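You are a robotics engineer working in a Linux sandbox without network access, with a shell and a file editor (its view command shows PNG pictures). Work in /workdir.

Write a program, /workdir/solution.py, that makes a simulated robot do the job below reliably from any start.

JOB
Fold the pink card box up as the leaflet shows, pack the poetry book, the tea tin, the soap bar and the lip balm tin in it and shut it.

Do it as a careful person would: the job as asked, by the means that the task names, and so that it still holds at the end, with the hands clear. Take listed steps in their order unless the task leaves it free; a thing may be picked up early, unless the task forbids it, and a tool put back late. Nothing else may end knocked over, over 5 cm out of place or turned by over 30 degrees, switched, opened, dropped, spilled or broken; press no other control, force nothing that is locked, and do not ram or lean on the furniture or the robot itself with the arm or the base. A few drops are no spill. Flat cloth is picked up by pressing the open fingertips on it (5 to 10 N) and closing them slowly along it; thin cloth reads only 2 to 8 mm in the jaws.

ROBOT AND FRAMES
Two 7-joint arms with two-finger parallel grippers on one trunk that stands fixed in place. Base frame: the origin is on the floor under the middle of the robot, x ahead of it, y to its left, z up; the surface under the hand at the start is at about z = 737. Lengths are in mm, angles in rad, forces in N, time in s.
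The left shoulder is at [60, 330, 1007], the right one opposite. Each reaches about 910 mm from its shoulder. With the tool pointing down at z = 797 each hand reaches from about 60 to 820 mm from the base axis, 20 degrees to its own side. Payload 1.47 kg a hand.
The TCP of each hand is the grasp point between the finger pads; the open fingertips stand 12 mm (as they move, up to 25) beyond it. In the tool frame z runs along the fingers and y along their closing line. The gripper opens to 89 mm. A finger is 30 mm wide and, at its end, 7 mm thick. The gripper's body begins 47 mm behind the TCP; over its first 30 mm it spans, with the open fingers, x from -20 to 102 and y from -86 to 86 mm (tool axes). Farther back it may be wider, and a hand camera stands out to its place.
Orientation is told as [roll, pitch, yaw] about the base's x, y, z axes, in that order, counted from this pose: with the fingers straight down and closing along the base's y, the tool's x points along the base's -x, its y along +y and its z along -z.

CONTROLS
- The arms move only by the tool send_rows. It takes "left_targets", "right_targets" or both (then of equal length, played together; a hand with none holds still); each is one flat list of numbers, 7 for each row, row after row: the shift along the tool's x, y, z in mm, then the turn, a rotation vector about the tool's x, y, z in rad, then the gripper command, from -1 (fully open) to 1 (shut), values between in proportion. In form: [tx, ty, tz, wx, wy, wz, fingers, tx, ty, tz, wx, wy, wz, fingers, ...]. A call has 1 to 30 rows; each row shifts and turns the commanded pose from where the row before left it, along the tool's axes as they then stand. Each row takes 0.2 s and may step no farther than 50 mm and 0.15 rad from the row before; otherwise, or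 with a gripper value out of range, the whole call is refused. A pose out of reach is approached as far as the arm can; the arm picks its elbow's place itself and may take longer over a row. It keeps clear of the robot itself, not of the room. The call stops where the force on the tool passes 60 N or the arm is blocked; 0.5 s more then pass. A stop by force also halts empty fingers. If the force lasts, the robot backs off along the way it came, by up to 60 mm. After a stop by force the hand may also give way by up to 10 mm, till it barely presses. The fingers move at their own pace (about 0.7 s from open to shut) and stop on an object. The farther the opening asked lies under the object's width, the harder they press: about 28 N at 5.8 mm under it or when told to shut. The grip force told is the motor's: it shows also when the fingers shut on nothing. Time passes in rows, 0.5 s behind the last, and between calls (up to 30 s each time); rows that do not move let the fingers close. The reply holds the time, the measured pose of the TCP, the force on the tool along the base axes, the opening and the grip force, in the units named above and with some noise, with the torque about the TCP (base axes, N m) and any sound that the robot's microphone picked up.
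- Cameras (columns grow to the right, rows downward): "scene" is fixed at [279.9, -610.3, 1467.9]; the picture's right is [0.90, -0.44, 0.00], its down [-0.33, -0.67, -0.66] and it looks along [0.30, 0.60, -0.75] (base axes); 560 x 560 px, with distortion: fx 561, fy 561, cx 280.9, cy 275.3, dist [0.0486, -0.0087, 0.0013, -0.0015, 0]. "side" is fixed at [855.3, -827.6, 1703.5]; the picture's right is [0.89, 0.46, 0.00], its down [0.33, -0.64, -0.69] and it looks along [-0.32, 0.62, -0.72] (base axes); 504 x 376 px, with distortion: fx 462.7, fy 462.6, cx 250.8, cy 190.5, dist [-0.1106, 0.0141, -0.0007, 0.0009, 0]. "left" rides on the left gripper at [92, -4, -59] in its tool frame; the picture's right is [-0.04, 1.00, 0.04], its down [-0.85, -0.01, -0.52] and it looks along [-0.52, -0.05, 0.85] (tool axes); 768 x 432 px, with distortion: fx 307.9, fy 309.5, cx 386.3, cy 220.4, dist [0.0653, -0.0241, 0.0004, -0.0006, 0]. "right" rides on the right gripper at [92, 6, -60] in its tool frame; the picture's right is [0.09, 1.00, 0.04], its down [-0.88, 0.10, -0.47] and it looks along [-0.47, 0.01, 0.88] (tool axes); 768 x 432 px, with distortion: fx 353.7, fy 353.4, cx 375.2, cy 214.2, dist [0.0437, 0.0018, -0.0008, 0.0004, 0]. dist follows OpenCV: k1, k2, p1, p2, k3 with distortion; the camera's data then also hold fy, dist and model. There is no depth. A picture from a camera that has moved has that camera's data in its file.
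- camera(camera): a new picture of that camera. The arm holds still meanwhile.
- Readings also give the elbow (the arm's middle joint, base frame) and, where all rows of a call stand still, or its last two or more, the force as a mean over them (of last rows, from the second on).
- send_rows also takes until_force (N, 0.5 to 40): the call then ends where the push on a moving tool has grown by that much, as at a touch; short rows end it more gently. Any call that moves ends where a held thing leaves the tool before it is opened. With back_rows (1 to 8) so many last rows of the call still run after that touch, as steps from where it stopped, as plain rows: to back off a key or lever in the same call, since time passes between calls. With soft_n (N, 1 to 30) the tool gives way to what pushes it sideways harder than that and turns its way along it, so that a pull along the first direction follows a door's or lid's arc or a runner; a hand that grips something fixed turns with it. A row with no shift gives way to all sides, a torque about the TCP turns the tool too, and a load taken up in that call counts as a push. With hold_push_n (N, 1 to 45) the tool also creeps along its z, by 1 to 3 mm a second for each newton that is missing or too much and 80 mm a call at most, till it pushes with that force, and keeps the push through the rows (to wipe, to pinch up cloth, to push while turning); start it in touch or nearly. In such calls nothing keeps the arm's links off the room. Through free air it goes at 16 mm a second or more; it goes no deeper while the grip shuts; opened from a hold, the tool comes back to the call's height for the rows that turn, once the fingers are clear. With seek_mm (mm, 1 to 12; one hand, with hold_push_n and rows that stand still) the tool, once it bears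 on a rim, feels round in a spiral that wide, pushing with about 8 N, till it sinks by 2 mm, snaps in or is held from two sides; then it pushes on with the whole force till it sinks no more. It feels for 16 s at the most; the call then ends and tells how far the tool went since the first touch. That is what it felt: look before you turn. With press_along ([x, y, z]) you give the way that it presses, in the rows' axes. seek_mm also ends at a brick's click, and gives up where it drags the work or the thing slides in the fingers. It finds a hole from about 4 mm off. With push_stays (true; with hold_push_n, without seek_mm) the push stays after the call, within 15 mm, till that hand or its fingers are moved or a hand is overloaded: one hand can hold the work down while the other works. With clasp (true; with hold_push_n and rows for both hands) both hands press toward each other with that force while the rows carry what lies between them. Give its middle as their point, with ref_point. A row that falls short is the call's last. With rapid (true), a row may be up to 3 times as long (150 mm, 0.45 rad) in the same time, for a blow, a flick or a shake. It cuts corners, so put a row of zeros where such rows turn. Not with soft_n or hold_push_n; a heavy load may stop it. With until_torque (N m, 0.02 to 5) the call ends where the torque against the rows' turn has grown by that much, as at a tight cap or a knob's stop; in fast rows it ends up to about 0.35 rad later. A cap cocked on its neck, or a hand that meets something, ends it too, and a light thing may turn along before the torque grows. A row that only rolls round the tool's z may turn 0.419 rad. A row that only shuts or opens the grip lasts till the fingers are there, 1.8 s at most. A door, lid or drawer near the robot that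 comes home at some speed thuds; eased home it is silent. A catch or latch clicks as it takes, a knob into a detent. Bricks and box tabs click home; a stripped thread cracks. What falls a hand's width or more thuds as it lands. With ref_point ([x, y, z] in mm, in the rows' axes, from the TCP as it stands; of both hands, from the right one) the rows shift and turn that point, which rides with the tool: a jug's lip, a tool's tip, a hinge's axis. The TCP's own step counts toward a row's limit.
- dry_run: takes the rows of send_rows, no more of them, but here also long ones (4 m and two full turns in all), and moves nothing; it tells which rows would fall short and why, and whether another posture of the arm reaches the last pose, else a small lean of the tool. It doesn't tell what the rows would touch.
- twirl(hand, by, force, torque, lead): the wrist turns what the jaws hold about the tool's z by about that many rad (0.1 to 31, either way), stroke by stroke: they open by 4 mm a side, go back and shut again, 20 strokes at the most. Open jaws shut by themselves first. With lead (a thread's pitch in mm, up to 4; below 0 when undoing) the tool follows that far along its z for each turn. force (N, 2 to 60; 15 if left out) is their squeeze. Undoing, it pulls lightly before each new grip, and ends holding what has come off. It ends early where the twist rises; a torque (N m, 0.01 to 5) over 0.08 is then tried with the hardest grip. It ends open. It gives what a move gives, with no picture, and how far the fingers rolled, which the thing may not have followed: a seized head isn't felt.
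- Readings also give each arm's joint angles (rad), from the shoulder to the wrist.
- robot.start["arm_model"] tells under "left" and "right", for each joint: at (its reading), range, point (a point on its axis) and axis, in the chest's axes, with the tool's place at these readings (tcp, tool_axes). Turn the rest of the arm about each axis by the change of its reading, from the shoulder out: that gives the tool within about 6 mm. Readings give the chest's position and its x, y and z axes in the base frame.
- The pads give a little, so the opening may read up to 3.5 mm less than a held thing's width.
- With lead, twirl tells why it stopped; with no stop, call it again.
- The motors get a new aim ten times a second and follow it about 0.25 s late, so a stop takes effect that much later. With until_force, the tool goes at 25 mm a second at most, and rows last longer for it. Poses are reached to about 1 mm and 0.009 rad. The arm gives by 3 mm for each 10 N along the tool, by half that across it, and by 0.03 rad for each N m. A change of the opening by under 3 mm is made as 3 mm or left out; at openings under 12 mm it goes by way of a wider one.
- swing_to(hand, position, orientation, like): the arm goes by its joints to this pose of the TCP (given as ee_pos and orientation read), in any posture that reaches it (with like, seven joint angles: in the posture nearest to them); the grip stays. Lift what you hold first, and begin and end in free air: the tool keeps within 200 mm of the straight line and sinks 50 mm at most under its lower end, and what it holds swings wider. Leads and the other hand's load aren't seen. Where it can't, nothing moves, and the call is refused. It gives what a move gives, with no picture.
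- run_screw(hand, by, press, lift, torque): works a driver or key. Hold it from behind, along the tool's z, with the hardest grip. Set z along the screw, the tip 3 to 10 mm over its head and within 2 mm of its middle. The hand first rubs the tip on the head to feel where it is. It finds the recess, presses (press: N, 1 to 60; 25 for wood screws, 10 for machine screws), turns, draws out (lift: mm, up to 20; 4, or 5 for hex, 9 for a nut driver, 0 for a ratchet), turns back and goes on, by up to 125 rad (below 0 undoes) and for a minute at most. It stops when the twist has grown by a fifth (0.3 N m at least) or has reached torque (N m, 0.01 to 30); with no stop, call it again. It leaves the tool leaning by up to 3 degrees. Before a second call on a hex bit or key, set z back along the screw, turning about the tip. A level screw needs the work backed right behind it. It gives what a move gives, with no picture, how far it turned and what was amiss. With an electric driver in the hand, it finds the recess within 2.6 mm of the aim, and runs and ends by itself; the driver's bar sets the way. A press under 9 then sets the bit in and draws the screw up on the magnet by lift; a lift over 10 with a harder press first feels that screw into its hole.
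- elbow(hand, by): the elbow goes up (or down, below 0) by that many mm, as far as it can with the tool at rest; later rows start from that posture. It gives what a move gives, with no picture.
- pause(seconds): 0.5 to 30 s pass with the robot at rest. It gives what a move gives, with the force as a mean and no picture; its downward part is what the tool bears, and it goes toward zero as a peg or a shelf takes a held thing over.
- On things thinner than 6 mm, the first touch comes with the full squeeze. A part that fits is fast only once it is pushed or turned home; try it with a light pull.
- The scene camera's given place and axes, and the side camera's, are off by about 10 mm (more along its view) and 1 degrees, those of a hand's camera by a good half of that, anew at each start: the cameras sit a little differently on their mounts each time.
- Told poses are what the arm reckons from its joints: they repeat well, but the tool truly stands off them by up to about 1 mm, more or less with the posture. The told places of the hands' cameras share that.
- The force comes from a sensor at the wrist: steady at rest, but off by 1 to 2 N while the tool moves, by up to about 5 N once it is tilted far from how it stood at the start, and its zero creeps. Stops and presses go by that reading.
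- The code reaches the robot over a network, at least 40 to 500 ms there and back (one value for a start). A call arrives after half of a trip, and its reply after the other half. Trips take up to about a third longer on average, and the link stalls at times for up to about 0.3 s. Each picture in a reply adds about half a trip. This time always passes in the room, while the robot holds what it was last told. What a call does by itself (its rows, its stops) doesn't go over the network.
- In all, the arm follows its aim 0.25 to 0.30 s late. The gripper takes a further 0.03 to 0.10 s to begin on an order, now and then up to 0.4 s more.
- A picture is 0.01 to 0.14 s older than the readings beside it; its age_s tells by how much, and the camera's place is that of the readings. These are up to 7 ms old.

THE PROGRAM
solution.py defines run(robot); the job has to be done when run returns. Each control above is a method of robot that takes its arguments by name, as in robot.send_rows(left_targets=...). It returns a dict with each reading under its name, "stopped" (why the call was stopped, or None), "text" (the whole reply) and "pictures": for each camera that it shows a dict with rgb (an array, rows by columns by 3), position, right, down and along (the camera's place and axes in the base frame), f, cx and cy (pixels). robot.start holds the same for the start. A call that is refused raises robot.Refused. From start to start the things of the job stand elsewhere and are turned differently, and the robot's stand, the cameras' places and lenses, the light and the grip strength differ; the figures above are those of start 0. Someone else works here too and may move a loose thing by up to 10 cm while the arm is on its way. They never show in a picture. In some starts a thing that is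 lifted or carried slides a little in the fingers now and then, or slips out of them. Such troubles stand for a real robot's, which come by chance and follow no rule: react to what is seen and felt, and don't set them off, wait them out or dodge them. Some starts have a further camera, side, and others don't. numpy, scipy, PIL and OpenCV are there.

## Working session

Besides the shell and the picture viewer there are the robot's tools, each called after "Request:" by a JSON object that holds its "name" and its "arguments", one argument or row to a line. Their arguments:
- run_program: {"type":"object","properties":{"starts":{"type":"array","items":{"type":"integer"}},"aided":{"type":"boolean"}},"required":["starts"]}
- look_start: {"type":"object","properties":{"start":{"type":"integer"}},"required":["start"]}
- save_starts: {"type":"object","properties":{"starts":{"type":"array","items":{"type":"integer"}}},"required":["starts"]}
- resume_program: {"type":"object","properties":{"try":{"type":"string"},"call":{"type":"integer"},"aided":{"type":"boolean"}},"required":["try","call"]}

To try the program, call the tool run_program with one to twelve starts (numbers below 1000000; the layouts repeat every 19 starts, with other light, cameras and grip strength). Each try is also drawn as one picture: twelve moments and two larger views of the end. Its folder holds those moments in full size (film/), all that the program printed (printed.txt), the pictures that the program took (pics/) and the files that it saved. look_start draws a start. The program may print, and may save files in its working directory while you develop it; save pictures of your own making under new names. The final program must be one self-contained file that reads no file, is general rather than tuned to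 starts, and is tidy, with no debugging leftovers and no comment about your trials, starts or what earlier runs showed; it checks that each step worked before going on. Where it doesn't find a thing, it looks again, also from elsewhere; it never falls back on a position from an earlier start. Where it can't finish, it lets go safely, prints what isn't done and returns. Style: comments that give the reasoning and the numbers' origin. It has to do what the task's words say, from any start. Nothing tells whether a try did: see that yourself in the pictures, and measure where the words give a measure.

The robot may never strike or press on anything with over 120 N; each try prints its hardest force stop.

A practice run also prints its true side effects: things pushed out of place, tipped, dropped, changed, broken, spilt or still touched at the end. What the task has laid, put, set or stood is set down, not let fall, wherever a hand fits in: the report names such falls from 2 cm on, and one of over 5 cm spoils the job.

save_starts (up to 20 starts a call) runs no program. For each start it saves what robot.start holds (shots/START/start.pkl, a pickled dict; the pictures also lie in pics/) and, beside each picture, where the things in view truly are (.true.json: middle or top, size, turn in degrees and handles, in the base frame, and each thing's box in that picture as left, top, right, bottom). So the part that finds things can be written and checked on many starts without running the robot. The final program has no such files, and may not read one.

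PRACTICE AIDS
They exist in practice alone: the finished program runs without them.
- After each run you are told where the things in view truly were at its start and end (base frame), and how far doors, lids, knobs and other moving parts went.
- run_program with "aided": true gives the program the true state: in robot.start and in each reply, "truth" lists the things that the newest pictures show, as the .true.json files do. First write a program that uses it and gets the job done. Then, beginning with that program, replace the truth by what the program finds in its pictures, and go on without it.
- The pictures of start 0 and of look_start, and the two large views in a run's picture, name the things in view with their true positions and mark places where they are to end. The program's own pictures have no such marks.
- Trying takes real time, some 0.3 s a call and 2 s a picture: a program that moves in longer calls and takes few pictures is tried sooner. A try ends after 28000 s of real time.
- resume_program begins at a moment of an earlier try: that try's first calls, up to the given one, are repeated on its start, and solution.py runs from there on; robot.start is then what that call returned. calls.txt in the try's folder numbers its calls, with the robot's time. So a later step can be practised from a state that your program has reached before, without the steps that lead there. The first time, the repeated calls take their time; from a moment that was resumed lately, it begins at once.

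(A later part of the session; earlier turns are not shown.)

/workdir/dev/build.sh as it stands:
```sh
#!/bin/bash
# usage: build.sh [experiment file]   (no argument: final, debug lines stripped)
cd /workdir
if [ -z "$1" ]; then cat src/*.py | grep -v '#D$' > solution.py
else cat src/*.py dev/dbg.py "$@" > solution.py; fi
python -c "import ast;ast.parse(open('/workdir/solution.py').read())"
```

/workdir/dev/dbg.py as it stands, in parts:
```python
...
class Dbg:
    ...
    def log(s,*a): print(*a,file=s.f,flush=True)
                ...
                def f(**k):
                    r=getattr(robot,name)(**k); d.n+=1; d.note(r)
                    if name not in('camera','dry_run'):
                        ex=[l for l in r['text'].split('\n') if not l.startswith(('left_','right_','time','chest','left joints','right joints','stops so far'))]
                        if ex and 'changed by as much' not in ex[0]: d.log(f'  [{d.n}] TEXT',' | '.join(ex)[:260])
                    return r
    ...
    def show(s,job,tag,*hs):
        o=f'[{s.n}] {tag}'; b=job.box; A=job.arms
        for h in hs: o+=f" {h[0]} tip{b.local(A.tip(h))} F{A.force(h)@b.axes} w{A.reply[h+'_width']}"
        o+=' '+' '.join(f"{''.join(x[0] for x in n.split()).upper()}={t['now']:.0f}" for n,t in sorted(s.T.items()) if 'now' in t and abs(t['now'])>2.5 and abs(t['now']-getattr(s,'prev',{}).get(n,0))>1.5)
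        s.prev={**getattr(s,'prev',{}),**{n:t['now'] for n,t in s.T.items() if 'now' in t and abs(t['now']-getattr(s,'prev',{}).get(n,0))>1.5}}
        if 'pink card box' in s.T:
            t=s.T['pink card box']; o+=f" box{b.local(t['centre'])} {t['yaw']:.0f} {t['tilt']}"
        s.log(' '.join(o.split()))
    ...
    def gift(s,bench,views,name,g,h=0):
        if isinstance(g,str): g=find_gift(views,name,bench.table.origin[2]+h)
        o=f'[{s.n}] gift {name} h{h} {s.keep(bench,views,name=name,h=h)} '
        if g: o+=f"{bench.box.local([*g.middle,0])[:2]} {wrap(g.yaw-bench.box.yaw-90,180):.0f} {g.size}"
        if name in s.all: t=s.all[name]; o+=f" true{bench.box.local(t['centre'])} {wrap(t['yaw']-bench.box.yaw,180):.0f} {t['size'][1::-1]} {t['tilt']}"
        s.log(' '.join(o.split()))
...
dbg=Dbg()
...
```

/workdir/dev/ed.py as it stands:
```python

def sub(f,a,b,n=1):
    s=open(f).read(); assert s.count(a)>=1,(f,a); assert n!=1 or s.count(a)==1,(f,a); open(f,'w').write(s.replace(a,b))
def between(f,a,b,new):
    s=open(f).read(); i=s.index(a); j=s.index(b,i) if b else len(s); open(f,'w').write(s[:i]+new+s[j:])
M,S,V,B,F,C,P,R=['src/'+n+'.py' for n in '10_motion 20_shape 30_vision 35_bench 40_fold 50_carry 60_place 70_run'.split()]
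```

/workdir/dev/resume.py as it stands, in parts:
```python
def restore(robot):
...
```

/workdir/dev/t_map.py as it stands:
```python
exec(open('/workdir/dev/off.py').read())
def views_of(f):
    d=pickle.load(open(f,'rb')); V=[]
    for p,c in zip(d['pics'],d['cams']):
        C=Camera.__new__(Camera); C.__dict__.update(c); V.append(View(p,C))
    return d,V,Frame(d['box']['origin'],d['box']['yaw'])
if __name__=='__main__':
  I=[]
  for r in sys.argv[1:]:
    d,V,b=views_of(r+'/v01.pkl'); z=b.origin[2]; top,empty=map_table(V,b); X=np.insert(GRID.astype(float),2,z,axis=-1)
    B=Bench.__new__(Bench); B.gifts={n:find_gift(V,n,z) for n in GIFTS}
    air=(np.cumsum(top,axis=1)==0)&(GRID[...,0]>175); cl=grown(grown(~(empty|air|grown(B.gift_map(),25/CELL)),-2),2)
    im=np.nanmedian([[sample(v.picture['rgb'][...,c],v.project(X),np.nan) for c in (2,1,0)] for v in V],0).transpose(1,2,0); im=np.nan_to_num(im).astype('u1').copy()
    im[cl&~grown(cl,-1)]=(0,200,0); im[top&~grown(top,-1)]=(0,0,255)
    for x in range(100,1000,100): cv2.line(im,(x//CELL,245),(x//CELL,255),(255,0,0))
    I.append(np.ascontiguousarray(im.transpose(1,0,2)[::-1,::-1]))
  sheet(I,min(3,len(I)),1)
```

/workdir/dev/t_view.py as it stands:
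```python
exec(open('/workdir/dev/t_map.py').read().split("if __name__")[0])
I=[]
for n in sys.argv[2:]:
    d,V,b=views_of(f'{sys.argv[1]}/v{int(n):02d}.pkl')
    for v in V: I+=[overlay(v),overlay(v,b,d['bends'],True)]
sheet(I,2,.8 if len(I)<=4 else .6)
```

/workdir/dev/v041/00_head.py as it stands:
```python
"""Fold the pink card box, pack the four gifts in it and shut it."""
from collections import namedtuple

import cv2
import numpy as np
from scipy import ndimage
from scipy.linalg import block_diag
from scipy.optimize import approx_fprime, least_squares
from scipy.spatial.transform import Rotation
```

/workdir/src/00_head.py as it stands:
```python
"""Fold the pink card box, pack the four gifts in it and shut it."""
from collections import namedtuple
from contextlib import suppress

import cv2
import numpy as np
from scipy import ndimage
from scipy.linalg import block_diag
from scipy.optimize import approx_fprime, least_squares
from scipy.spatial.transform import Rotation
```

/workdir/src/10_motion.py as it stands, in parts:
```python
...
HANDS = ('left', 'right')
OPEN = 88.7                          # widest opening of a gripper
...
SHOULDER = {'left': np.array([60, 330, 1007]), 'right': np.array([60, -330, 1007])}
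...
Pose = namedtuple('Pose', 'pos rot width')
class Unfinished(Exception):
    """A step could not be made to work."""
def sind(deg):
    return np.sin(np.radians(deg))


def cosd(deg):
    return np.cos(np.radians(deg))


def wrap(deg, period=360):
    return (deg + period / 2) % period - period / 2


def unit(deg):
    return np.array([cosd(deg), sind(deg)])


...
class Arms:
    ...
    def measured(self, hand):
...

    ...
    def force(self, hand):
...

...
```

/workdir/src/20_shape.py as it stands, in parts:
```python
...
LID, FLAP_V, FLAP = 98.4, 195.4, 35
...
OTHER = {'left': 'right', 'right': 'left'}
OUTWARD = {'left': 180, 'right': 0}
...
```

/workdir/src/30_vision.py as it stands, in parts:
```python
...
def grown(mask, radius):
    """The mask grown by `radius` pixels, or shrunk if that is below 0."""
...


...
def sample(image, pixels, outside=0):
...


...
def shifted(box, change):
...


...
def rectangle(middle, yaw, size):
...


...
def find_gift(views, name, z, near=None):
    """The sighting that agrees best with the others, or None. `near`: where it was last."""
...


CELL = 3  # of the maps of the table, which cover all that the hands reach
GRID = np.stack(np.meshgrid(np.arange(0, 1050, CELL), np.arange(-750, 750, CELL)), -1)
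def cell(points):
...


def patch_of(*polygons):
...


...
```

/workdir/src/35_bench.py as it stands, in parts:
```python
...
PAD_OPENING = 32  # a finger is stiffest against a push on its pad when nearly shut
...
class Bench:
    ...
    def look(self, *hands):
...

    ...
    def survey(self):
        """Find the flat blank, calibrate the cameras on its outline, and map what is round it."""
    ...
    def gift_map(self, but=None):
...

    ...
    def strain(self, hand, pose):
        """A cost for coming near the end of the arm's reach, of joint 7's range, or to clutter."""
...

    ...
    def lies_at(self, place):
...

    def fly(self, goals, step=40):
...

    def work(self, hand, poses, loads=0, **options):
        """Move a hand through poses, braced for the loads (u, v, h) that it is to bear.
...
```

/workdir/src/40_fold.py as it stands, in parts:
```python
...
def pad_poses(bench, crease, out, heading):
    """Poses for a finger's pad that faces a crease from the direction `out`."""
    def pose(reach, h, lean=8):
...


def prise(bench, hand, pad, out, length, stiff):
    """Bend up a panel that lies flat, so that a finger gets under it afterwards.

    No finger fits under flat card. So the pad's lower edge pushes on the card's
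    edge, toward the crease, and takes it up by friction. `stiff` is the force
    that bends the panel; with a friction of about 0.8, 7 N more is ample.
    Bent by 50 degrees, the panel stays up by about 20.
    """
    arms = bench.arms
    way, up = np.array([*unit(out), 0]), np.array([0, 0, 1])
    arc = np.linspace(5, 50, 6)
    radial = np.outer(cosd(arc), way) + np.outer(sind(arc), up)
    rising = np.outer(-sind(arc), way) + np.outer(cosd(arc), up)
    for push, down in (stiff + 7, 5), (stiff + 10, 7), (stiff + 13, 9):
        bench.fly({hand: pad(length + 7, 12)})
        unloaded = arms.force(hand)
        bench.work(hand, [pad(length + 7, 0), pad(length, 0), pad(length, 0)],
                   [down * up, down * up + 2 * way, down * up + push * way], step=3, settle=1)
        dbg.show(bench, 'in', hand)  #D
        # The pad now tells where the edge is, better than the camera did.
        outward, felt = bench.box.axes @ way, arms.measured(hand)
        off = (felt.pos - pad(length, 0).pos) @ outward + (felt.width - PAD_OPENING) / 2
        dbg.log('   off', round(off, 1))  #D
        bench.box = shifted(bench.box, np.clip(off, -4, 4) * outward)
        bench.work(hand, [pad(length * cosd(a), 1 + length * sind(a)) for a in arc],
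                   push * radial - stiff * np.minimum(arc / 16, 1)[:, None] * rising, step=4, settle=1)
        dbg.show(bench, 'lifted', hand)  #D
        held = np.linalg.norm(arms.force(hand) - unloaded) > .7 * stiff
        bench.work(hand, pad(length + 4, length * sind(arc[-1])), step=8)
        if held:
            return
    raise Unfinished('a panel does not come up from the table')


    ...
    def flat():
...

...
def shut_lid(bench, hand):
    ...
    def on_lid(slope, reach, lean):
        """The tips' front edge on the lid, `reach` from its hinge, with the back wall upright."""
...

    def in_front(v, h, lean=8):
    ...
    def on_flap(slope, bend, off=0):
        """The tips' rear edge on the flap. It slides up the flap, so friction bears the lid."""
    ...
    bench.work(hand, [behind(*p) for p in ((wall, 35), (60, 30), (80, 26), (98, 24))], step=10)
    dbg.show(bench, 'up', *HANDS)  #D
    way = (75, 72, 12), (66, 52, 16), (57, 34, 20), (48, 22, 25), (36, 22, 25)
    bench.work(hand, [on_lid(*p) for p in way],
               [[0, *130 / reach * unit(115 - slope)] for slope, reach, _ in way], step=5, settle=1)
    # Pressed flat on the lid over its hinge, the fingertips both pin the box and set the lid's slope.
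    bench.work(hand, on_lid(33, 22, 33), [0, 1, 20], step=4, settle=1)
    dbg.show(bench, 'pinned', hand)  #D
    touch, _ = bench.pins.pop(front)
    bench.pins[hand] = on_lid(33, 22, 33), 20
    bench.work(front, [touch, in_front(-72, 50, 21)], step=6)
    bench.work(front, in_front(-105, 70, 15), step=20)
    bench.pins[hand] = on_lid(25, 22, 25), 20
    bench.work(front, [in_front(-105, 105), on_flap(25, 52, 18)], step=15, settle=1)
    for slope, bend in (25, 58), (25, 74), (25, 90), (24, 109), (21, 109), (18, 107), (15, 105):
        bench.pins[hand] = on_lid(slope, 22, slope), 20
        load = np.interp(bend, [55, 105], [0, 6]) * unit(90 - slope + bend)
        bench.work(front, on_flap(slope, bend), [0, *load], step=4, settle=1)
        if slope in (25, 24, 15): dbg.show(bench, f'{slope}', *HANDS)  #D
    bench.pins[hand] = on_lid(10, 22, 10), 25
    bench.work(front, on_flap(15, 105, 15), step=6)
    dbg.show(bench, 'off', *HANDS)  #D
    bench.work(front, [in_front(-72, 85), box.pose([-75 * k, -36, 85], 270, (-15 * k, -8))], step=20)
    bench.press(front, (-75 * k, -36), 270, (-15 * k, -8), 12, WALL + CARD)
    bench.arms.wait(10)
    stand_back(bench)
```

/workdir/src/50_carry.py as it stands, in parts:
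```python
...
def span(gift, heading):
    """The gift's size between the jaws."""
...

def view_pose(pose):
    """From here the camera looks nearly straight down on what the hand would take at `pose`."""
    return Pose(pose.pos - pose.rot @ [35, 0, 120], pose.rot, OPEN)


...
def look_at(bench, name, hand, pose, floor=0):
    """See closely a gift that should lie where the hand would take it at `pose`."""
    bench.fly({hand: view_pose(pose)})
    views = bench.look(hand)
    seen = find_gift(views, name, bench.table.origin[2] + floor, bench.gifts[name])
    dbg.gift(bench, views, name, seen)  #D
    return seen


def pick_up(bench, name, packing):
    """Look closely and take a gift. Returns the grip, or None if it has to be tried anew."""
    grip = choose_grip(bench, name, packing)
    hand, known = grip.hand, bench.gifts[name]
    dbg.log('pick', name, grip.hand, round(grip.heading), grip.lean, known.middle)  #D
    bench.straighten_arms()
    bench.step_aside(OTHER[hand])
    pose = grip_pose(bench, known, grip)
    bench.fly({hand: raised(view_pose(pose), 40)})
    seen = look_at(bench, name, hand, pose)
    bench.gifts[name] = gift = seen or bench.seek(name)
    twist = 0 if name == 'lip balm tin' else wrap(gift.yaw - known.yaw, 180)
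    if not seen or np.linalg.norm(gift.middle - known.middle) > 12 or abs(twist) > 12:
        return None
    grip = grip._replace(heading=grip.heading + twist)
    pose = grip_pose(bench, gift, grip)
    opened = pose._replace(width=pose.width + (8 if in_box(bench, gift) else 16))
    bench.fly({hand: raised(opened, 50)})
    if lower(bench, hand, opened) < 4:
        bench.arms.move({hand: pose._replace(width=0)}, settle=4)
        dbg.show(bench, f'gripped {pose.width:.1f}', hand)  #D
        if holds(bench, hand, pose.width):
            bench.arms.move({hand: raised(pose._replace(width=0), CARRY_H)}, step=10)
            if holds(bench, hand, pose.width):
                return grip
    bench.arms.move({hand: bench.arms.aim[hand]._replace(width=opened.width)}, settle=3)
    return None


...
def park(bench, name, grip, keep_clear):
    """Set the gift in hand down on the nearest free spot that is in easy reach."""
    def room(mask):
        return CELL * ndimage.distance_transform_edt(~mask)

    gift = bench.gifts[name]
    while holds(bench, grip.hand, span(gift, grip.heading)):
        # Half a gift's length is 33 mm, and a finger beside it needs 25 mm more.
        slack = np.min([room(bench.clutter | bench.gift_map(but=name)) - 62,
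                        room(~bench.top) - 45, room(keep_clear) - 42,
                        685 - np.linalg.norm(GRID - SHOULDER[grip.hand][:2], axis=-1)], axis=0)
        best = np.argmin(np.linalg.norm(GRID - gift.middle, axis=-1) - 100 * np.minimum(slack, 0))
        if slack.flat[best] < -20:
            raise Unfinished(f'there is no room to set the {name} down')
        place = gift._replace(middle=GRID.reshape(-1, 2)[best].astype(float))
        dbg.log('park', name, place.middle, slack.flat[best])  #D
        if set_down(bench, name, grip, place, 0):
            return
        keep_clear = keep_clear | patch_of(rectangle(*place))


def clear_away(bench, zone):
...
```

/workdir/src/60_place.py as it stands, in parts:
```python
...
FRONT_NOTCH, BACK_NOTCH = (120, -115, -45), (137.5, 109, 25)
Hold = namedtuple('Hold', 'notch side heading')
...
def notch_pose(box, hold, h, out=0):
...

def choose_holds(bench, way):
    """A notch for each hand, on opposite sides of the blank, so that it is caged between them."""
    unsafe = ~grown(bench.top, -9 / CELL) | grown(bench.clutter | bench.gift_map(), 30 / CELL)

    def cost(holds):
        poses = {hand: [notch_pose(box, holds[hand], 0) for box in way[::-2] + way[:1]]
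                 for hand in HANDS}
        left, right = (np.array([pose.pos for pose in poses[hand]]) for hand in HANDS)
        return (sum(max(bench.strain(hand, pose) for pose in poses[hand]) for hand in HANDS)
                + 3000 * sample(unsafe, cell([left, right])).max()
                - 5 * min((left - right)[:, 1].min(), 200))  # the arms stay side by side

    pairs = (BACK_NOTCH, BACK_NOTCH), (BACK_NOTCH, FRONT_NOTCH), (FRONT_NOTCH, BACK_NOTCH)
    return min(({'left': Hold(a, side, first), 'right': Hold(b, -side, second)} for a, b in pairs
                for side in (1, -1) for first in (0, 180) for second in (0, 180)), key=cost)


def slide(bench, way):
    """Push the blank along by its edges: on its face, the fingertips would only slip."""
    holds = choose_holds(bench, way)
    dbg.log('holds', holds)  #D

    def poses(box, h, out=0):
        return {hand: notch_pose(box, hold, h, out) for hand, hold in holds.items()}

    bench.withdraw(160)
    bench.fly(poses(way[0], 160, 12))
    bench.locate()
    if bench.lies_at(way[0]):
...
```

```bash
cd /workdir && echo 1054; sed -n '/fold the front wall/,/roll the/p' runs/048_start1054/log.txt | cut -c1-170;  sed -n '/shut the lid/,$p' runs/048_start1054/log.txt | grep -v elbow | head -24 | cut -c1-230; echo 1057; sed -n '/fold the flap/,$p' runs/048_start1057/log.txt | head -24 | cut -c1-170; grep -E 'ear [lr]' runs/048_start1054/log.txt | cut -c1-150
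```

```text
1054
== [142] 337s fold the front wall up
[145] in l tip[ 19.2 -128.7 -0.2] F[ 0.2 -6.9 1.6] w34.0 LBE=87 box[-0.3 -0. 3.3] -91 0
   off -0.4
  [146] TEXT stopped in row 3 (left hand): the held thing left the tool; the commanded pose is now the measured one
[147] lifted l tip[ 19.8 -114.2 37.7] F[ -1.1 -12.6 4.6] w34.8 FW=5 IW=15 WT=20 box[-0.3 2.5 3.3] -91 0
[153] step4 l tip[-18.5 -20. 77.4] F[-0.2 0.2 -0.4] w32.0 WT=4 box[-0.4 6.5 3.3] -91 0
[156] seen v18 0.94 err[-0.4 -1.2] 0.1 front wall=-6/-0 wall top=11/4 inner wall=6/-1
WRONG ['front wall']
[162] step4 l tip[-18.7 -18.8 78.4] F[ 0.8 -0.7 2. ] w32.4 FW=72 IW=10 WT=52 box[0.3 4.2 3.3] -92 0
[165] seen v19 0.97 err[-1.3 0.4] -0.3 wall top=17/27 inner wall=7/2
== [165] 397s roll the inner wall in
== [374] 862s shut the lid
[379] press r tip[ 20.1 -66.4 42. ] F[ 1.2 -0.4 27.6] w0.0 box[ 0.2 -0.3 3.3] -91 0
[381] up l tip[-30.7 47.3 118.1] F[-0.1 2.8 -0.3] w0.0 r tip[ 19.9 -67.4 42.1] F[ 2. -2.5 28.2] w0.0 BW=91 L=14 box[ 0.2 -0.3 4.3] -91 1
[383] pinned l tip[-30.8 49.2 48.7] F[ 0.7 5. 18.2] w0.0 LBE=91 L=57 box[ 0.2 -0.3 3.3] -91 0
[387] 25 l tip[-34.1 44.3 36.9] F[ 0.4 1. -0.8] w0.0 r tip[ 19.8 -75.1 70.6] F[ 1.1 0.3 -0.1] w0.0 BW=52 LBE=87 L=30 box[ 2.2 -49.3 3.3] -85 0
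[388] 25 l tip[-33.6 43.1 36.9] F[ 0.3 1.3 -0.8] w0.0 r tip[ 19.9 -67.9 65.4] F[ 1. 0.2 -0.2] w0.0 box[ 2.2 -50.3 3.3] -85 0
[389] 25 l tip[-33. 41.8 36.9] F[ 0.1 0.8 -0.6] w0.0 r tip[ 20.5 -59.7 63. ] F[ 0.9 0.3 -0.3] w0.0 box[ 2.2 -51.3 3.3] -85 0
[390] 24 l tip[-33. 39.8 35.7] F[ 0.1 0.9 -0.7] w0.0 r tip[ 19.8 -51. 62. ] F[ 0.9 0.1 -0.1] w0.0 box[ 2.3 -53.3 3.3] -85 0
[393] 15 l tip[-33.1 39. 35.2] F[ 0.4 0.7 -0.2] w0.0 r tip[ 19.3 -54.4 48. ] F[ 1. 0.4 -0.2] w0.0 LF=60 box[ 2.3 -55.3 3.3] -85 0
[394] off l tip[-34.2 41.3 33.1] F[0.5 0.8 0.8] w0.0 r tip[ 19.8 -72.9 45.9] F[ 0.8 0.5 -0.1] w0.0 L=34 LF=67 box[ 2.3 -55.3 3.3] -85 0
[397] press r tip[ 77.8 -40.5 43.4] F[ 0.9 0.4 -0.2] w0.0 box[ 2.3 -55.3 3.3] -85 0
TROUBLE the card is not where the hand presses
[404] seen v41 0.98 err[ 0.1 -1.4] 0.4 flap=23/58 back wall=39/51 lid=47/30
WRONG ['back wall', 'lid', 'flap']
  fly miss {'right': 2.5}
[411] press r tip[ 18.9 -66.8 40.4] F[ 6.3 -3.6 33.8] w0.0 L=30 LF=58 box[-1.1 1.5 3.3] -85 0
[413] up l tip[-30.5 47.3 118.4] F[ 0.2 1.2 -1.2] w0.0 r tip[ 18.7 -66.8 40.3] F[ 7.3 -4.2 34.9] w0.0 BW=77 L=38 box[-1.1 1.5 3.3] -85 0
[415] pinned l tip[-31. 50.4 49.5] F[ 0.6 5. 18.3] w0.0 BW=91 LBE=90 L=58 box[-1.1 1.5 3.3] -85 0
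[419] 25 l tip[-33.7 44.9 39.2] F[-0.2 1.2 -1.2] w0.0 r tip[ 19.5 -75.7 70.9] F[ 0.9 0.2 -0.2] w0.0 BW=52 LBE=87 L=30 box[ 3. -48.2 3.3] -77 0
[420] 25 l tip[-33.4 43.5 39.4] F[ 0. 1.3 -1.1] w0.0 r tip[ 19.7 -68.8 66.3] F[ 0.8 0. -0.1] w0.0 box[ 2.9 -49.2 3.3] -77 0
[421] 25 l tip[-33.7 41.5 37.9] F[ 0. 1.1 -0.9] w0.0 r tip[ 19.4 -61. 64.1] F[ 0.8 0.1 -0.1] w0.0 box[ 3.7 -51.3 3.3] -77 0
[422] 24 l tip[-33.1 40.4 38. ] F[ 0.2 1.2 -0.9] w0.0 r tip[ 19.3 -51.6 62.6] F[ 0.9 0. -0.1] w0.0 box[ 3.5 -53.2 3.3] -77 0
[425] 15 l tip[-34.1 38.7 36.7] F[ 0.2 0.6 -0.8] w0.0 r tip[ 18.8 -55.6 48. ] F[0.9 0. 0.2] w0.0 box[ 4.3 -54.3 3.3] -76 0
[426] off l tip[-35.5 41.7 34.1] F[-0.2 0.9 -0.1] w0.0 r tip[ 19.7 -73.9 46.6] F[0.9 0.2 0.1] w0.0 L=35 LF=65 box[ 4.3 -54.3 3.3] -76 0
1057
== [284] 605s fold the flap
  fly miss {'left': 1.9}
[289] in l tip[-10.5 213.2 2.5] F[-2.3 7.7 8.7] w33.1 LLW=93 box[-0.8 17.1 40.3] -82 47
   off -0.8
[290] lifted l tip[ -8.8 191.4 21. ] F[-0. -0.2 -0.1] w32.0 box[-0.8 17.9 40.3] -82 47
[293] in l tip[ -9.9 213.6 2.8] F[-1.5 10.9 8.9] w34.1 box[-0.8 17.9 40.3] -82 47
   off 0.0
[294] lifted l tip[ -9.4 189.3 18.3] F[-0.2 -0.4 -0.1] w32.0 box[ 2.1 16.5 40.3] -81 46
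[297] in l tip[-10.5 212.3 2.6] F[-3. 8.9 14.3] w33.5 box[ 2.1 16.5 40.3] -81 46
   off -1.5
[298] lifted l tip[ -9.7 187.1 15.7] F[0. 0. 0.] w32.0 box[ 6.6 14.4 40.3] -80 46
TROUBLE a panel does not come up from the table
[304] seen v30 1.00 err[-0.4 1.4] -0.0 wall top=102/94
WRONG ['flap']
  fly miss {'right': 1.6}
[310] press r tip[ 42.6 145.4 4.4] F[-0.6 1.4 28.6] w0.0 box[ 0.4 15.2 40.3] -80 46
[311] seen v31 0.92 err[1.1 0.8] 0.3 wall top=102/94
[314] in l tip[ -9.9 212.7 2.7] F[-1.1 8.8 6.2] w33.5 box[-1.1 15.7 40.3] -80 46
   off -1.2
[315] lifted l tip[ -8.7 191. 21.5] F[ 0.1 -0.1 -0.2] w32.0 box[-1.1 16.9 40.3] -80 46
[318] in l tip[-10.3 213.4 2.7] F[-1.2 10.8 9.6] w34.1 box[-1.1 16.9 40.3] -80 46
   off -0.1
[319] lifted l tip[ -9.1 189.4 19.7] F[-0.1 -0.1 -0.1] w32.0 box[ 0.7 15.7 39.3] -79 46
[322] in l tip[ -9.9 211.8 2.8] F[-1.6 11. 12.1] w34.1 box[ 0.7 15.7 39.3] -79 46
[98] ear r tip[ 69.9 -16.7 11. ] F[ 0.1 -0.2 0. ] w0.0 RBE=-29 RFE=162 RS=86 box[-4.9 -2.6 3.3] -92 0
[105] ear r tip[ 69.9 -16.7 10.9] F[-0.1 -0.3 0.1] w0.0 RFE=151 box[ 1.4 -0.4 3.3] -92 0
[112] ear r tip[71.7 20.2 10.3] F[-0.1 0.2 0.4] w0.0 RBE=154 RFE=93 box[1. 1.9 3.3] -91 0
[129] ear l tip[-70.3 -15.7 11.2] F[ 0.3 0. -0.1] w0.0 LFE=153 LS=84 box[0.4 0. 3.3] -91 0
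[136] ear l tip[-72.2 21.5 11.2] F[ 0.5 1.1 -0.4] w0.0 LBE=152 LFE=88 box[-0.1 0.1 3.3] -91 0
```

```bash
cd /workdir; python dev/t_view.py runs/048_start1053 42
```

```text
(no output)
```

View /tmp/v.png

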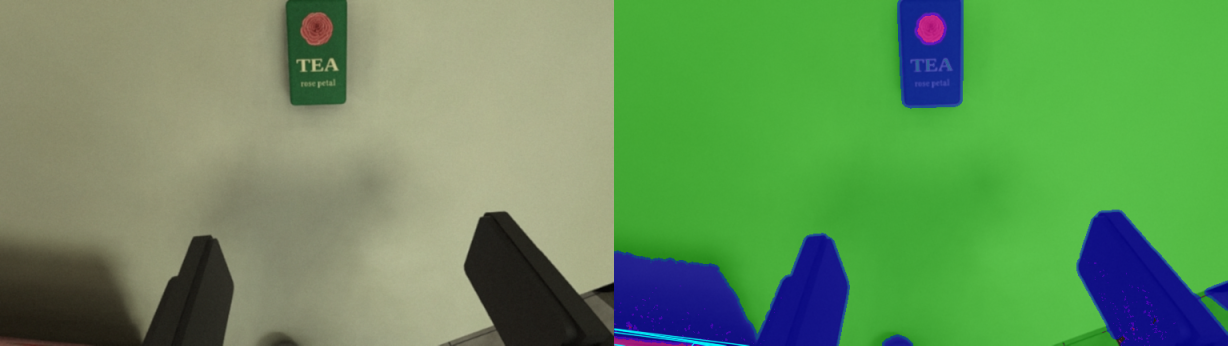

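```bash
cd /workdir
grep -h -E 'lifted' runs/048_start1057/log.txt | head -5 | cut -c1-110; for r in runs/044* runs/048*; do sed -n '/fold the flap/,/set the box/p' $r/log.txt | grep -E 'lifted' | head -3 | sed -E 's/.*(F\[[^]]*\]).*(LF=[0-9]+|box).*/\1 \2/' | tr '\n' ' '; echo ${r: -4}; done
python dev/mkresume.py runs/048_start1057/m284.pkl && cat > /tmp/e.py <<'EOF'
def run(robot):
    bench,m=restore(dbg.wrap(robot)); hand='left'; k=-1; arms=bench.arms
    out,length,stiff=90,FLAP,5.5
    way, up = np.array([*unit(out), 0]), np.array([0, 0, 1])
    pad=pad_poses(bench, (10 * k, FLAP_V), 90, OUTWARD[hand])
    bench.fly({hand: pad(FLAP + 7, 70)})
    for push,down,pin in (15.5,5,42),(20,7,46):
        bench.pins['right']=bench.pins['right'][0],pin
        bench.fly({hand: pad(length + 7, 12)})
        bench.work(hand, [pad(length + 7, 0), pad(length, 0), pad(length, 0)], [down * up, down * up + 2 * way, down * up + push * way], step=3, settle=1)
        dbg.show(bench, 'in', *HANDS)
        outward, felt = bench.box.axes @ way, arms.measured(hand)
        off = (felt.pos - pad(length, 0).pos) @ outward + (felt.width - PAD_OPENING) / 2
        bench.box = shifted(bench.box, np.clip(off, -4, 4) * outward)
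        for a in 2,5,8,12,16,22,30,40,50:
            bench.work(hand,pad(length * cosd(a), 1 + length * sind(a)),push*(cosd(a)*way+sind(a)*up)-stiff*min(a/16,1)*(-sind(a)*way+cosd(a)*up),step=4)
            dbg.show(bench, f'{a}', *HANDS)
            if np.linalg.norm(arms.force(hand))<2: break
        else: break
EOF
dev/build.sh dev/resume.py /tmp/e.py
```

```text
[103] lifted l tip[-117.7 -1.3 35.7] F[-8.4 -0.9 5.3] w33.5 LS=48 box[-0.9 -0.5 1.3] -82 0
[121] lifted r tip[118.3 -0.2 35.2] F[ 8.9 -0.3 5.1] w33.5 RS=47 box[ 0.6 -1.7 1.3] -82 0
[181] lifted l tip[ 19.4 -112.6 38.1] F[-2.9 -9.5 4.4] w33.5 IW=15 WT=37 box[-0.7 -2.2 1.3] -81 0
[242] lifted r tip[101. 155. 27.] F[ 0.1 0.6 -0.1] w32.0 box[ 0.6 16. 40.3] -82 47
[246] lifted r tip[ 99.8 154.3 24.5] F[0.1 0.7 0. ] w32.0 RLW=8 box[ 0.2 16. 40.3] -82 47
F[-0.5 11.3 5.4] box F[-0.2 2. -2. ] box F[-0.6 3.1 -2.9] box 1045
F[-0.5 12. 5.4] box 1046
F[ 0.8 11.9 6.5] box 1047
1048
F[-0.4 10.9 4.9] box 1049
F[-0.5 11.6 6.3] box 1050
F[ 0. 10.7 5.3] box 1051
1052
F[ 0.6 12.3 5.6] box 1053
F[-0.1 1.2 -0.7] box F[-0.4 13.2 5.9] box 1054
F[ 0.8 11.2 6. ] box 1055
F[-1. 11.9 4.5] box 1056
F[-0. -0.2 -0.1] box F[-0.2 -0.4 -0.1] box F[0. 0. 0.] box 1057
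```

Request:
{"name": "resume_program", "arguments": {
  "try": "048_start1057",
  "call": 284,
  "aided": true
}}

```text
start 1057: the program ran to its end; ended at 622 s after 12 calls; force stops 0; side effects: reader box lid is still touched; reader box flap is still touched; picture: runs/049_start1057/film.png
truly, at the start (base frame, mm): pink card box middle [559.0, 35.0, 736.0], turned -40.0 degrees; poetry book middle [379.0, 172.0, 742.0], turned 151.0 degrees; pink card box inside top [560.0, 37.0, 737.0], turned -40.0 degrees; tea tin middle [723.0, -121.0, 744.0], turned -178.0 degrees; soap bar middle [447.0, 230.0, 744.0], turned 116.0 degrees; lip balm tin middle [809.0, -106.0, 743.0], turned -137.0 degrees; pink card box inner wall middle [478.0, -60.0, 736.0], turned to -0.0 degrees (shut 90.0, open 0.0); pink card box wall top middle [494.0, -42.0, 736.0], turned to -0.0 degrees (shut 90.0, open 0.0); pink card box front wall middle [510.0, -23.0, 736.0], turned to -0.0 degrees (shut 90.0, open 0.0); pink card box right front ear middle [606.0, -107.0, 736.0], turned to -0.0 degrees (shut 90.0, open 0.0); pink card box left side middle [461.0, 118.0, 736.0], turned to 0.0 degrees (shut 90.0, open 0.0); pink card box left back ear middle [509.0, 175.0, 736.0], turned to 0.0 degrees (shut 90.0, open 0.0); pink card box left front ear middle [411.0, 58.0, 736.0], turned to -0.0 degrees (shut 90.0, open 0.0); pink card box left lid wing middle [565.0, 225.0, 736.0], turned to 0.0 degrees (shut 90.0, open 0.0); pink card box right side middle [657.0, -47.0, 736.0], turned to 0.0 degrees (shut 90.0, open 0.0); pink card box back wall middle [607.0, 93.0, 736.0], turned to -0.0 degrees (shut 90.0, open 0.0)
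truly, at the end (base frame, mm): pink card box middle [438.0, 94.0, 775.0], turned -82.0 degrees; poetry book middle [595.0, 331.0, 742.0], turned 154.0 degrees; pink card box inside top [441.0, 94.0, 775.0], turned -82.0 degrees; tea tin middle [723.0, -121.0, 744.0], turned -178.0 degrees; soap bar middle [501.0, 340.0, 744.0], turned 115.0 degrees; lip balm tin middle [809.0, -106.0, 743.0], turned -137.0 degrees; pink card box lid flap middle [627.0, 120.0, 748.0], turned to 43.7 degrees (shut 90.0, open 0.0); pink card box lid middle [567.0, 112.0, 736.0], turned to 0.0 degrees (shut 90.0, open 0.0); pink card box right lid wing middle [583.0, 12.0, 751.0], turned to 93.0 degrees (shut 90.0, open 0.0); pink card box right back ear middle [501.0, 19.0, 752.0], turned to 86.3 degrees (shut 90.0, open 0.0); pink card box back wall middle [497.0, 102.0, 736.0], turned to 46.5 degrees (shut 90.0, open 0.0); pink card box left lid wing middle [555.0, 212.0, 751.0], turned to 92.7 degrees (shut 90.0, open 0.0); pink card box right side middle [468.0, -10.0, 790.0], turned to 89.9 degrees (shut 90.0, open 0.0); pink card box left back ear middle [478.0, 182.0, 752.0], turned to 86.3 degrees (shut 90.0, open 0.0); pink card box wall top middle [434.0, 93.0, 842.0], turned to 93.9 degrees (shut 90.0, open 0.0); pink card box inner wall middle [422.0, 92.0, 824.0], turned to 85.2 degrees (shut 90.0, open 0.0)
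truly, parts that move: pink card box inner wall turns from 90 (shut) to 0 (open) degrees: -0 at the start, -0 to 108.4 on the way, 85.2 at the end; pink card box wall top turns from 90 (shut) to 0 (open) degrees: -0 at the start, -0 to 97.4 on the way, 93.9 at the end; pink card box front wall turns from 90 (shut) to 0 (open) degrees: -0 at the start, -0 to 91 on the way, 89.3 at the end; pink card box right front ear turns from 90 (shut) to 0 (open) degrees: -0 at the start, -50.6 to 151.3 on the way, 89.5 at the end; pink card box left side turns from 90 (shut) to 0 (open) degrees: 0 at the start, 0 to 152.6 on the way, 89.9 at the end; pink card box left back ear turns from 90 (shut) to 0 (open) degrees: 0 at the start, -52.2 to 152.7 on the way, 86.3 at the end; pink card box left front ear turns from 90 (shut) to 0 (open) degrees: -0 at the start, -52.3 to 154 on the way, 89.5 at the end; pink card box left lid wing turns from 90 (shut) to 0 (open) degrees: 0 at the start, 0 to 157.3 on the way, 92.7 at the end
```

```bash
cd /workdir && cut -c1-170 runs/049*/log.txt
```

```text
[3] in l tip[ -9.8 213.2 2.8] F[-1.8 10.1 9.5] w34.1 r tip[ 39.1 147.6 4.4] F[-4.8 -9.5 38.3] w0.0 BW=46 IW=85 LBE=86 LLW=93 RBE=86 RLW=93 RS=90 WT=94 box[-0.8 17.1 40.3]
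[4] 2 l tip[ -9.8 213.3 3.2] F[-0.9 11.9 1.4] w34.1 r tip[ 39.2 148. 4.4] F[-4.7 -9.5 38.5] w0.0 box[-0.8 17.4 40.3] -82 47
[5] 5 l tip[ -9.6 213.2 4.5] F[-0.6 13. -0.8] w34.5 r tip[ 39.2 148.1 4.4] F[-4.5 -9.7 38.6] w0.0 box[-0.8 17.4 40.3] -82 47
[6] 8 l tip[-10. 212.9 6.5] F[-0.3 13.1 -1.2] w34.5 r tip[ 39.3 148.1 4.4] F[-4.6 -9.7 38.6] w0.0 LF=6 box[-0.8 17.4 40.3] -82 47
[7] 12 l tip[ -9.9 212.5 8.3] F[-0.3 13.3 -1.3] w34.5 r tip[ 39.3 148.2 4.4] F[-4.8 -9.1 37.3] w0.0 LF=9 box[-0.8 17.4 40.3] -82 47
[8] 16 l tip[-10. 211.9 10.5] F[-0.1 13.7 -1.7] w34.5 r tip[ 39.3 148.2 4.4] F[-4.8 -9. 37.2] w0.0 LF=13 box[-0.8 17.4 40.3] -82 47
[9] 22 l tip[ -9.8 211.2 13. ] F[ 0.4 14.8 -1.3] w34.8 r tip[ 39.3 148.2 4.4] F[-4.9 -9.2 37.3] w0.0 LF=16 box[-0.8 17.4 40.3] -82 47
[10] 30 l tip[-10. 209.5 17.9] F[ 0.1 14.8 0.9] w34.8 r tip[ 39.3 148.3 4.4] F[-4.9 -9. 37.3] w0.0 LF=25 box[-0.8 17.4 40.3] -82 47
[11] 40 l tip[-10. 206.5 22.5] F[ 0.3 14.5 3.3] w34.8 r tip[ 39.3 148.3 4.4] F[-4.9 -8.8 37.1] w0.0 LF=33 box[-0.8 17.4 40.3] -82 47
[12] 50 l tip[ -9.8 202.4 27.1] F[ 0.2 14. 6.4] w34.5 r tip[ 39.3 148.3 4.4] F[-4.4 -8.6 38.1] w0.0 LF=44 box[-0.8 17.4 40.3] -82 47
```

```bash
cd /workdir && python - <<'EOF'
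exec(open('/workdir/dev/ed.py').read())
sub(F,"""that bends the panel; with a friction of about 0.8, 7 N more is ample.
    Bent by 50 degrees, the panel stays up by about 20.""","""that bends the panel; with a friction of 0.4 to 0.9, the push has to be up to three
    times that. Bent by 50 degrees, the panel stays up by about 20.""")
sub(F,"arc = np.linspace(5, 50, 6)","arc = np.array([2, 4, 6, 9, 12, 16, 22, 30, 40, 50])")
sub(F,"""    for push, down in (stiff + 7, 5), (stiff + 10, 7), (stiff + 13, 9):
""","""    pin = bench.pins[OTHER[hand]]
    for push, down in (stiff + 8, 5), (stiff + 11, 5), (stiff + 14, 8), (stiff + 14, 5):
        # The pin holds by friction on both faces of the card, 0.4 together at the least.
        bench.pins[OTHER[hand]] = pin[0], np.clip(push / .36, pin[1], 46)
""")
sub(F,"* rising, step=4, settle=1)","* rising,\n                   step=2.5, settle=1)")
sub(F,"""        bench.work(hand, pad(length + 4, length * sind(arc[-1])), step=8)
""","""        bench.pins[OTHER[hand]] = pin
        bench.work(hand, pad(length + 4, length * sind(arc[-1])), step=8)
""")
between(F,"    touch, _ = bench.pins.pop(front)","    bench.pins[hand] = on_lid(10","""    # Pressed so steeply, the box would shoot forward: the front hand stays before it as a stop.
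    touch, _ = bench.pins.pop(front)
    bench.pins[hand] = on_lid(33, 22, 33), 20
    bench.work(front, [touch, in_front(-71, 40, 21), in_front(-71, 15, 21)], step=4)
    bench.pins[hand] = on_lid(19, 22, 19), 20
    bench.work(front, in_front(-71, 13, 21), spin=3, settle=1)
    dbg.show(bench, 'stop', *HANDS)  #D
    bench.work(front, [in_front(-110, 20, 15), on_flap(19, 52, 18)], step=12, settle=1)
    dbg.show(bench, 'free', *HANDS)  #D
    for slope, bend in (20, 58), (23, 74), (25, 90), (24, 109), (21, 109), (18, 107), (15, 105):
        if bench.arms.force(hand)[2] < 8:
            raise Unfinished('the box has slipped from under the hand on its lid')
        bench.pins[hand] = on_lid(slope, 22, slope), 20
        load = np.interp(bend, [55, 105], [0, 6]) * unit(90 - slope + bend)
        bench.work(front, on_flap(slope, bend), [0, *load], step=4, settle=1)
        if slope not in (21, 18): dbg.show(bench, f'{slope}', *HANDS)  #D
""")
sub(C,'''    """From here the camera looks nearly straight down on what the hand would take at `pose`."""
    return Pose(pose.pos - pose.rot @ [35, 0, 120], pose.rot, OPEN)''','''    """From here the camera looks steeply down on what the hand would take at `pose`."""
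    return Pose(pose.pos - pose.rot @ [shift, 0, 120], pose.rot, OPEN)''')
sub(C,"def view_pose(pose):","def view_pose(pose, shift=20):")
between(C,"    bench.fly({hand: view_pose(pose)})\n    views","def pick_up","""    for shift in 20, -20:
        bench.fly({hand: view_pose(pose, shift)})
        views = bench.look(hand)
        seen = find_gift(views, name, bench.table.origin[2] + floor, bench.gifts[name])
        dbg.gift(bench, views, name, seen)  #D
        if seen:
            return seen
    return None


""")
EOF
python - <<'EOF'
import numpy as np
u=lambda d:np.array([np.cos(np.radians(d)),np.sin(np.radians(d))])
for s,b,off in (19,52,18),(20,58,0),(23,74,0),(25,90,0),(24,109,0),(15,105,0):
    w=180-s+b; R=np.array([54.2,44.5])+98.4*u(180-s); print(s,b,'ridge',R.round(),'tip',(R+35*u(w)).round(),'edge',(R+(1.5+off)*u(w-90)+np.interp(b,[55,105],[28,22])*u(w)).round())
EOF
```

```text
19 52 ridge [-39.  77.] tip [-68.  57.] edge [-73.  78.]
20 58 ridge [-38.  78.] tip [-66.  57.] edge [-61.  62.]
23 74 ridge [-36.  83.] tip [-58.  56.] edge [-54.  64.]
25 90 ridge [-35.  86.] tip [-50.  54.] edge [-46.  65.]
24 109 ridge [-36.  85.] tip [-39.  50.] edge [-39.  63.]
15 105 ridge [-41.  70.] tip [-41.  35.] edge [-42.  48.]
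```

```bash
cd /workdir && python - <<'EOF'
exec(open('/workdir/dev/ed.py').read())
between(C,"    gift = bench.gifts[name]\n    while holds","        best = np.argmin(np.linalg.norm(GRID - gift","""    gift = bench.gifts[name]
    radius = np.hypot(*gift.size) / 2
    for _ in range(4):
        if not holds(bench, grip.hand, span(gift, grip.heading)):
            return
        # A finger beside the gift needs 25 mm. Only the zone to be kept clear allows no skimping.
        slack = np.min([room(bench.clutter | bench.gift_map(but=name)) - radius - 27,
                        room(~bench.top) - radius - 15, 5 * (room(keep_clear) - radius - 8),
                        685 - np.linalg.norm(GRID - SHOULDER[grip.hand][:2], axis=-1)], axis=0)
""")
between(C,"        if slack.flat[best] < -20:","        place = gift._replace(middle=GRID","""        if slack.flat[best] < -20:
            break
""")
sub(C,"""        keep_clear = keep_clear | patch_of(rectangle(*place))
""","""        keep_clear = keep_clear | patch_of(rectangle(*place))
    raise Unfinished(f'there is no room to set the {name} down')
""")
between(P,"def choose_holds","    def poses(box, h, out=0)",'''def choose_holds(bench, way):
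    """A notch for each hand, on opposite sides of the blank, so that it is caged between them.

    Returns them with the part of the way that they are good for.
    """
    unsafe = ~grown(bench.top, -9 / CELL) | grown(bench.clutter | bench.gift_map(), 30 / CELL)
    choices = []
    pairs = (BACK_NOTCH, BACK_NOTCH), (BACK_NOTCH, FRONT_NOTCH), (FRONT_NOTCH, BACK_NOTCH)
    for (a, b), side, first, second in product(pairs, (1, -1), (0, 180), (0, 180)):
        holds = {'left': Hold(a, side, first), 'right': Hold(b, -side, second)}
        poses = {hand: [notch_pose(box, holds[hand], 0) for box in way] for hand in HANDS}
        left, right = (np.array([pose.pos for pose in poses[hand]]) for hand in HANDS)
        apart = (left - right)[:, 1]  # the arms have to stay side by side
        worst = np.maximum.accumulate(
            [*([bench.strain(hand, pose) for pose in poses[hand]] for hand in HANDS),
             3000 * sample(unsafe, cell([left, right])).max(axis=0),
             -5 * np.minimum(apart, 200) + 5000 * (apart < -40)], axis=1).sum(axis=0)
        choices += [(worst[last] - 100 * last, holds, way[:last + 1])
                    for last in range(min(10, len(way) - 1), len(way))]
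    return min(choices, key=lambda choice: choice[0])[1:]


def slide(bench, way):
    """Push the blank along by its edges: on its face, the fingertips would only slip."""
    holds, way = choose_holds(bench, way)
    dbg.log('holds', holds, len(way))  #D

''')
sub('/workdir/src/00_head.py','import suppress\n','import suppress\nfrom itertools import product\n')
EOF
cat dev/t_plan.py
```

```text
exec(open('/workdir/dev/off.py').read())
I=[]
for f in sorted(glob.glob('runs/040*/survey.pkl')):
    s,b,cams,V=load(f[14:18]); z=b.origin[2]
    B=Bench.__new__(Bench); B.box=b; B.bends={}; B.taken=-SIDE_U; B.table=Frame([0,0,z],0); B.top,empty=map_table(V,b); B.gifts={n:find_gift(V,n,z) for n in GIFTS}
    air=(np.cumsum(B.top,axis=1)==0)&(GRID[...,0]>175); B.clutter=grown(grown(~(empty|air|grown(B.gift_map(),25/CELL)),-2),2)
    t0=time.time(); goal,lead=choose_place(B); way,sw=plan_slide(B,goal); zone=sw|patch_of(goal.base(FOLDING_ROOM))
    im=np.zeros((*GRID.shape[:2],3),'u1'); im[B.top]=160; im[zone]+=np.uint8([0,50,0]); im[B.clutter]=(0,0,110); im[B.clutter&zone]=(0,0,255); im[B.gift_map()]=(255,0,0)
    pl=lambda P,c,cl=True:cv2.polylines(im,[cell(P).astype('i4')],cl,c); pl(b.base(BLANK),(255,0,255)); pl(goal.base(BLANK),(255,255,255)); o=''
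    holds=lambda *a:True
    def set_down(B,n,grip,g,fl): pl([B.gifts[n].middle,g.middle],(0,255,255)); pl(rectangle(*g),(0,255,255)); B.gifts[n]=g; return True
    for n,g in list(B.gifts.items()):
        hit=zone[patch_of(rectangle(*g))].any(); gr=choose_grip(B,n,not hit); pl([g.middle,g.middle+90*unit(gr.heading)],(0,0,0))
        if hit: park(B,n,gr,zone)
        o+=f" {n[0]}:{gr.hand[0]}{gr.lean or ''}{'P' if hit else '' if fits_for_packing(n,g,gr) else '!'}"
    while not lies_at(B,goal):
        way,sw=plan_slide(B,goal); way=[x for x in way if abs(wrap(x.yaw-way[0].yaw))<=65]; H=choose_holds(B,way); o+=f' |{np.count_nonzero(sw&B.clutter)}{B.gifts_in(sw) or ""}'
        for h in HANDS:
            Ps=[notch_pose(x,H[h],0) for x in way]; pl([p.pos for p in Ps],(0,128,255) if h=='left' else (255,255,0),False)
            o+=f" {'F' if H[h].notch==FRONT_NOTCH else 'B'}{max(B.strain(h,p) for p in Ps):.0f}"
        B.box=way[-1]
    print(f[14:18],goal.origin[:2],lead,o,round(time.time()-t0,1))
    I.append(np.ascontiguousarray(im.transpose(1,0,2)[::-1,::-1][40:310,60:440]))
sheet(I,4,1)
```

```bash
cd /workdir && python - <<'EOF'
exec(open('/workdir/dev/ed.py').read())
T='dev/t_plan.py'
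sub(T,"exec(open('/workdir/dev/off.py').read())","exec(open('/workdir/dev/t_map.py').read().split('if __name__')[0])")
sub(T,"""for f in sorted(glob.glob('runs/040*/survey.pkl')):
    s,b,cams,V=load(f[14:18]); z=b.origin[2]""","""for f in sys.argv[1:]:
    if '040_' in f: s,b,cams,V=load(f[14:18])
    else: d,V,b=views_of(f+'/v01.pkl')
    z=b.origin[2]""")
sub(T,"lies_at(B,goal)","B.lies_at(goal)")
sub(T,"H=choose_holds(B,way); o+=f' |{np.count_nonzero(sw&B.clutter)}","n0=len(way); H,way=choose_holds(B,way); ap=min((notch_pose(x,H['left'],0).pos-notch_pose(x,H['right'],0).pos)[1] for x in way); o+=f' |{len(way)}/{n0} a{ap:.0f} c{np.count_nonzero(sw&B.clutter)}")
EOF
dev/build.sh dev/none.py; python dev/t_plan.py runs/040_start{1008,1010,1013,1014,1025} runs/044_start{1046,1048} runs/048_start{1051,1052,1053,1057}; python dev/mkresume.py runs/048_start1054/m374.pkl; dev/build.sh dev/resume.py
```

```text
1008 [382. -50.] right  s:lP t:r p:l l:rP |12/13 a295 c1 F-207 B-229 |17/17 a129 c0 F185 B-422 |29/29 a273 c0 F-325 B-298 3.7
1010 [454.  70.] left  s:r t:lP p:r l:lP |29/29 a274 c1 B-56 B-71 2.2
1013 [406.  30.] left  s:l t:l p:r l:r |12/12 a296 c0 F-151 B-177 |11/16 a176 c0 F-385 B-24 |20/20 a265 c0 F-237 B-280 |29/29 a265 c0 B-212 B-226 3.1
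1014 [412. -50.] right  s:l t:lP p:r l:rP |17/17 a129 c0 F312 B-376 |29/29 a273 c0 F-318 B-269 2.3
1025 [376.  90.] left  s:r t:r p:lP l:l |11/15 a177 c14 F-388 B156 |19/19 a264 c0 F-295 B-288 |29/29 a263 c0 B-251 B-208 2.2
1046 [382. -50.] right  s:lP t:r p:l l:rP |12/13 a295 c0 F-207 B-222 |17/17 a129 c0 F201 B-422 |29/29 a273 c0 F-325 B-298 2.9
1048 [460. -50.] right  s:r t:l p:r l:l |29/29 a274 c0 B-55 B-71 1.6
1051 [406.  30.] left  s:l t:l p:r l:r |12/12 a296 c0 F-152 B-177 |11/16 a176 c0 F-385 B-44 |20/20 a265 c0 F-237 B-280 |29/29 a265 c0 B-212 B-226 2.3
1052 [412. -50.] right  s:l t:lP p:r l:rP |11/17 a174 c0 F-324 B91 |21/21 a267 c0 F-223 B-325 |29/29 a273 c0 F-393 B-269 2.3
1053 [418.  50.] left  s:r t:r20! p:lP l:lP |29/29 a273 c0 B-263 F-206 1.5
1057 [418.  90.] left  s:lP t:r p:lP l:r20! |29/29 a285 c0 B-271 F-173 1.6
```

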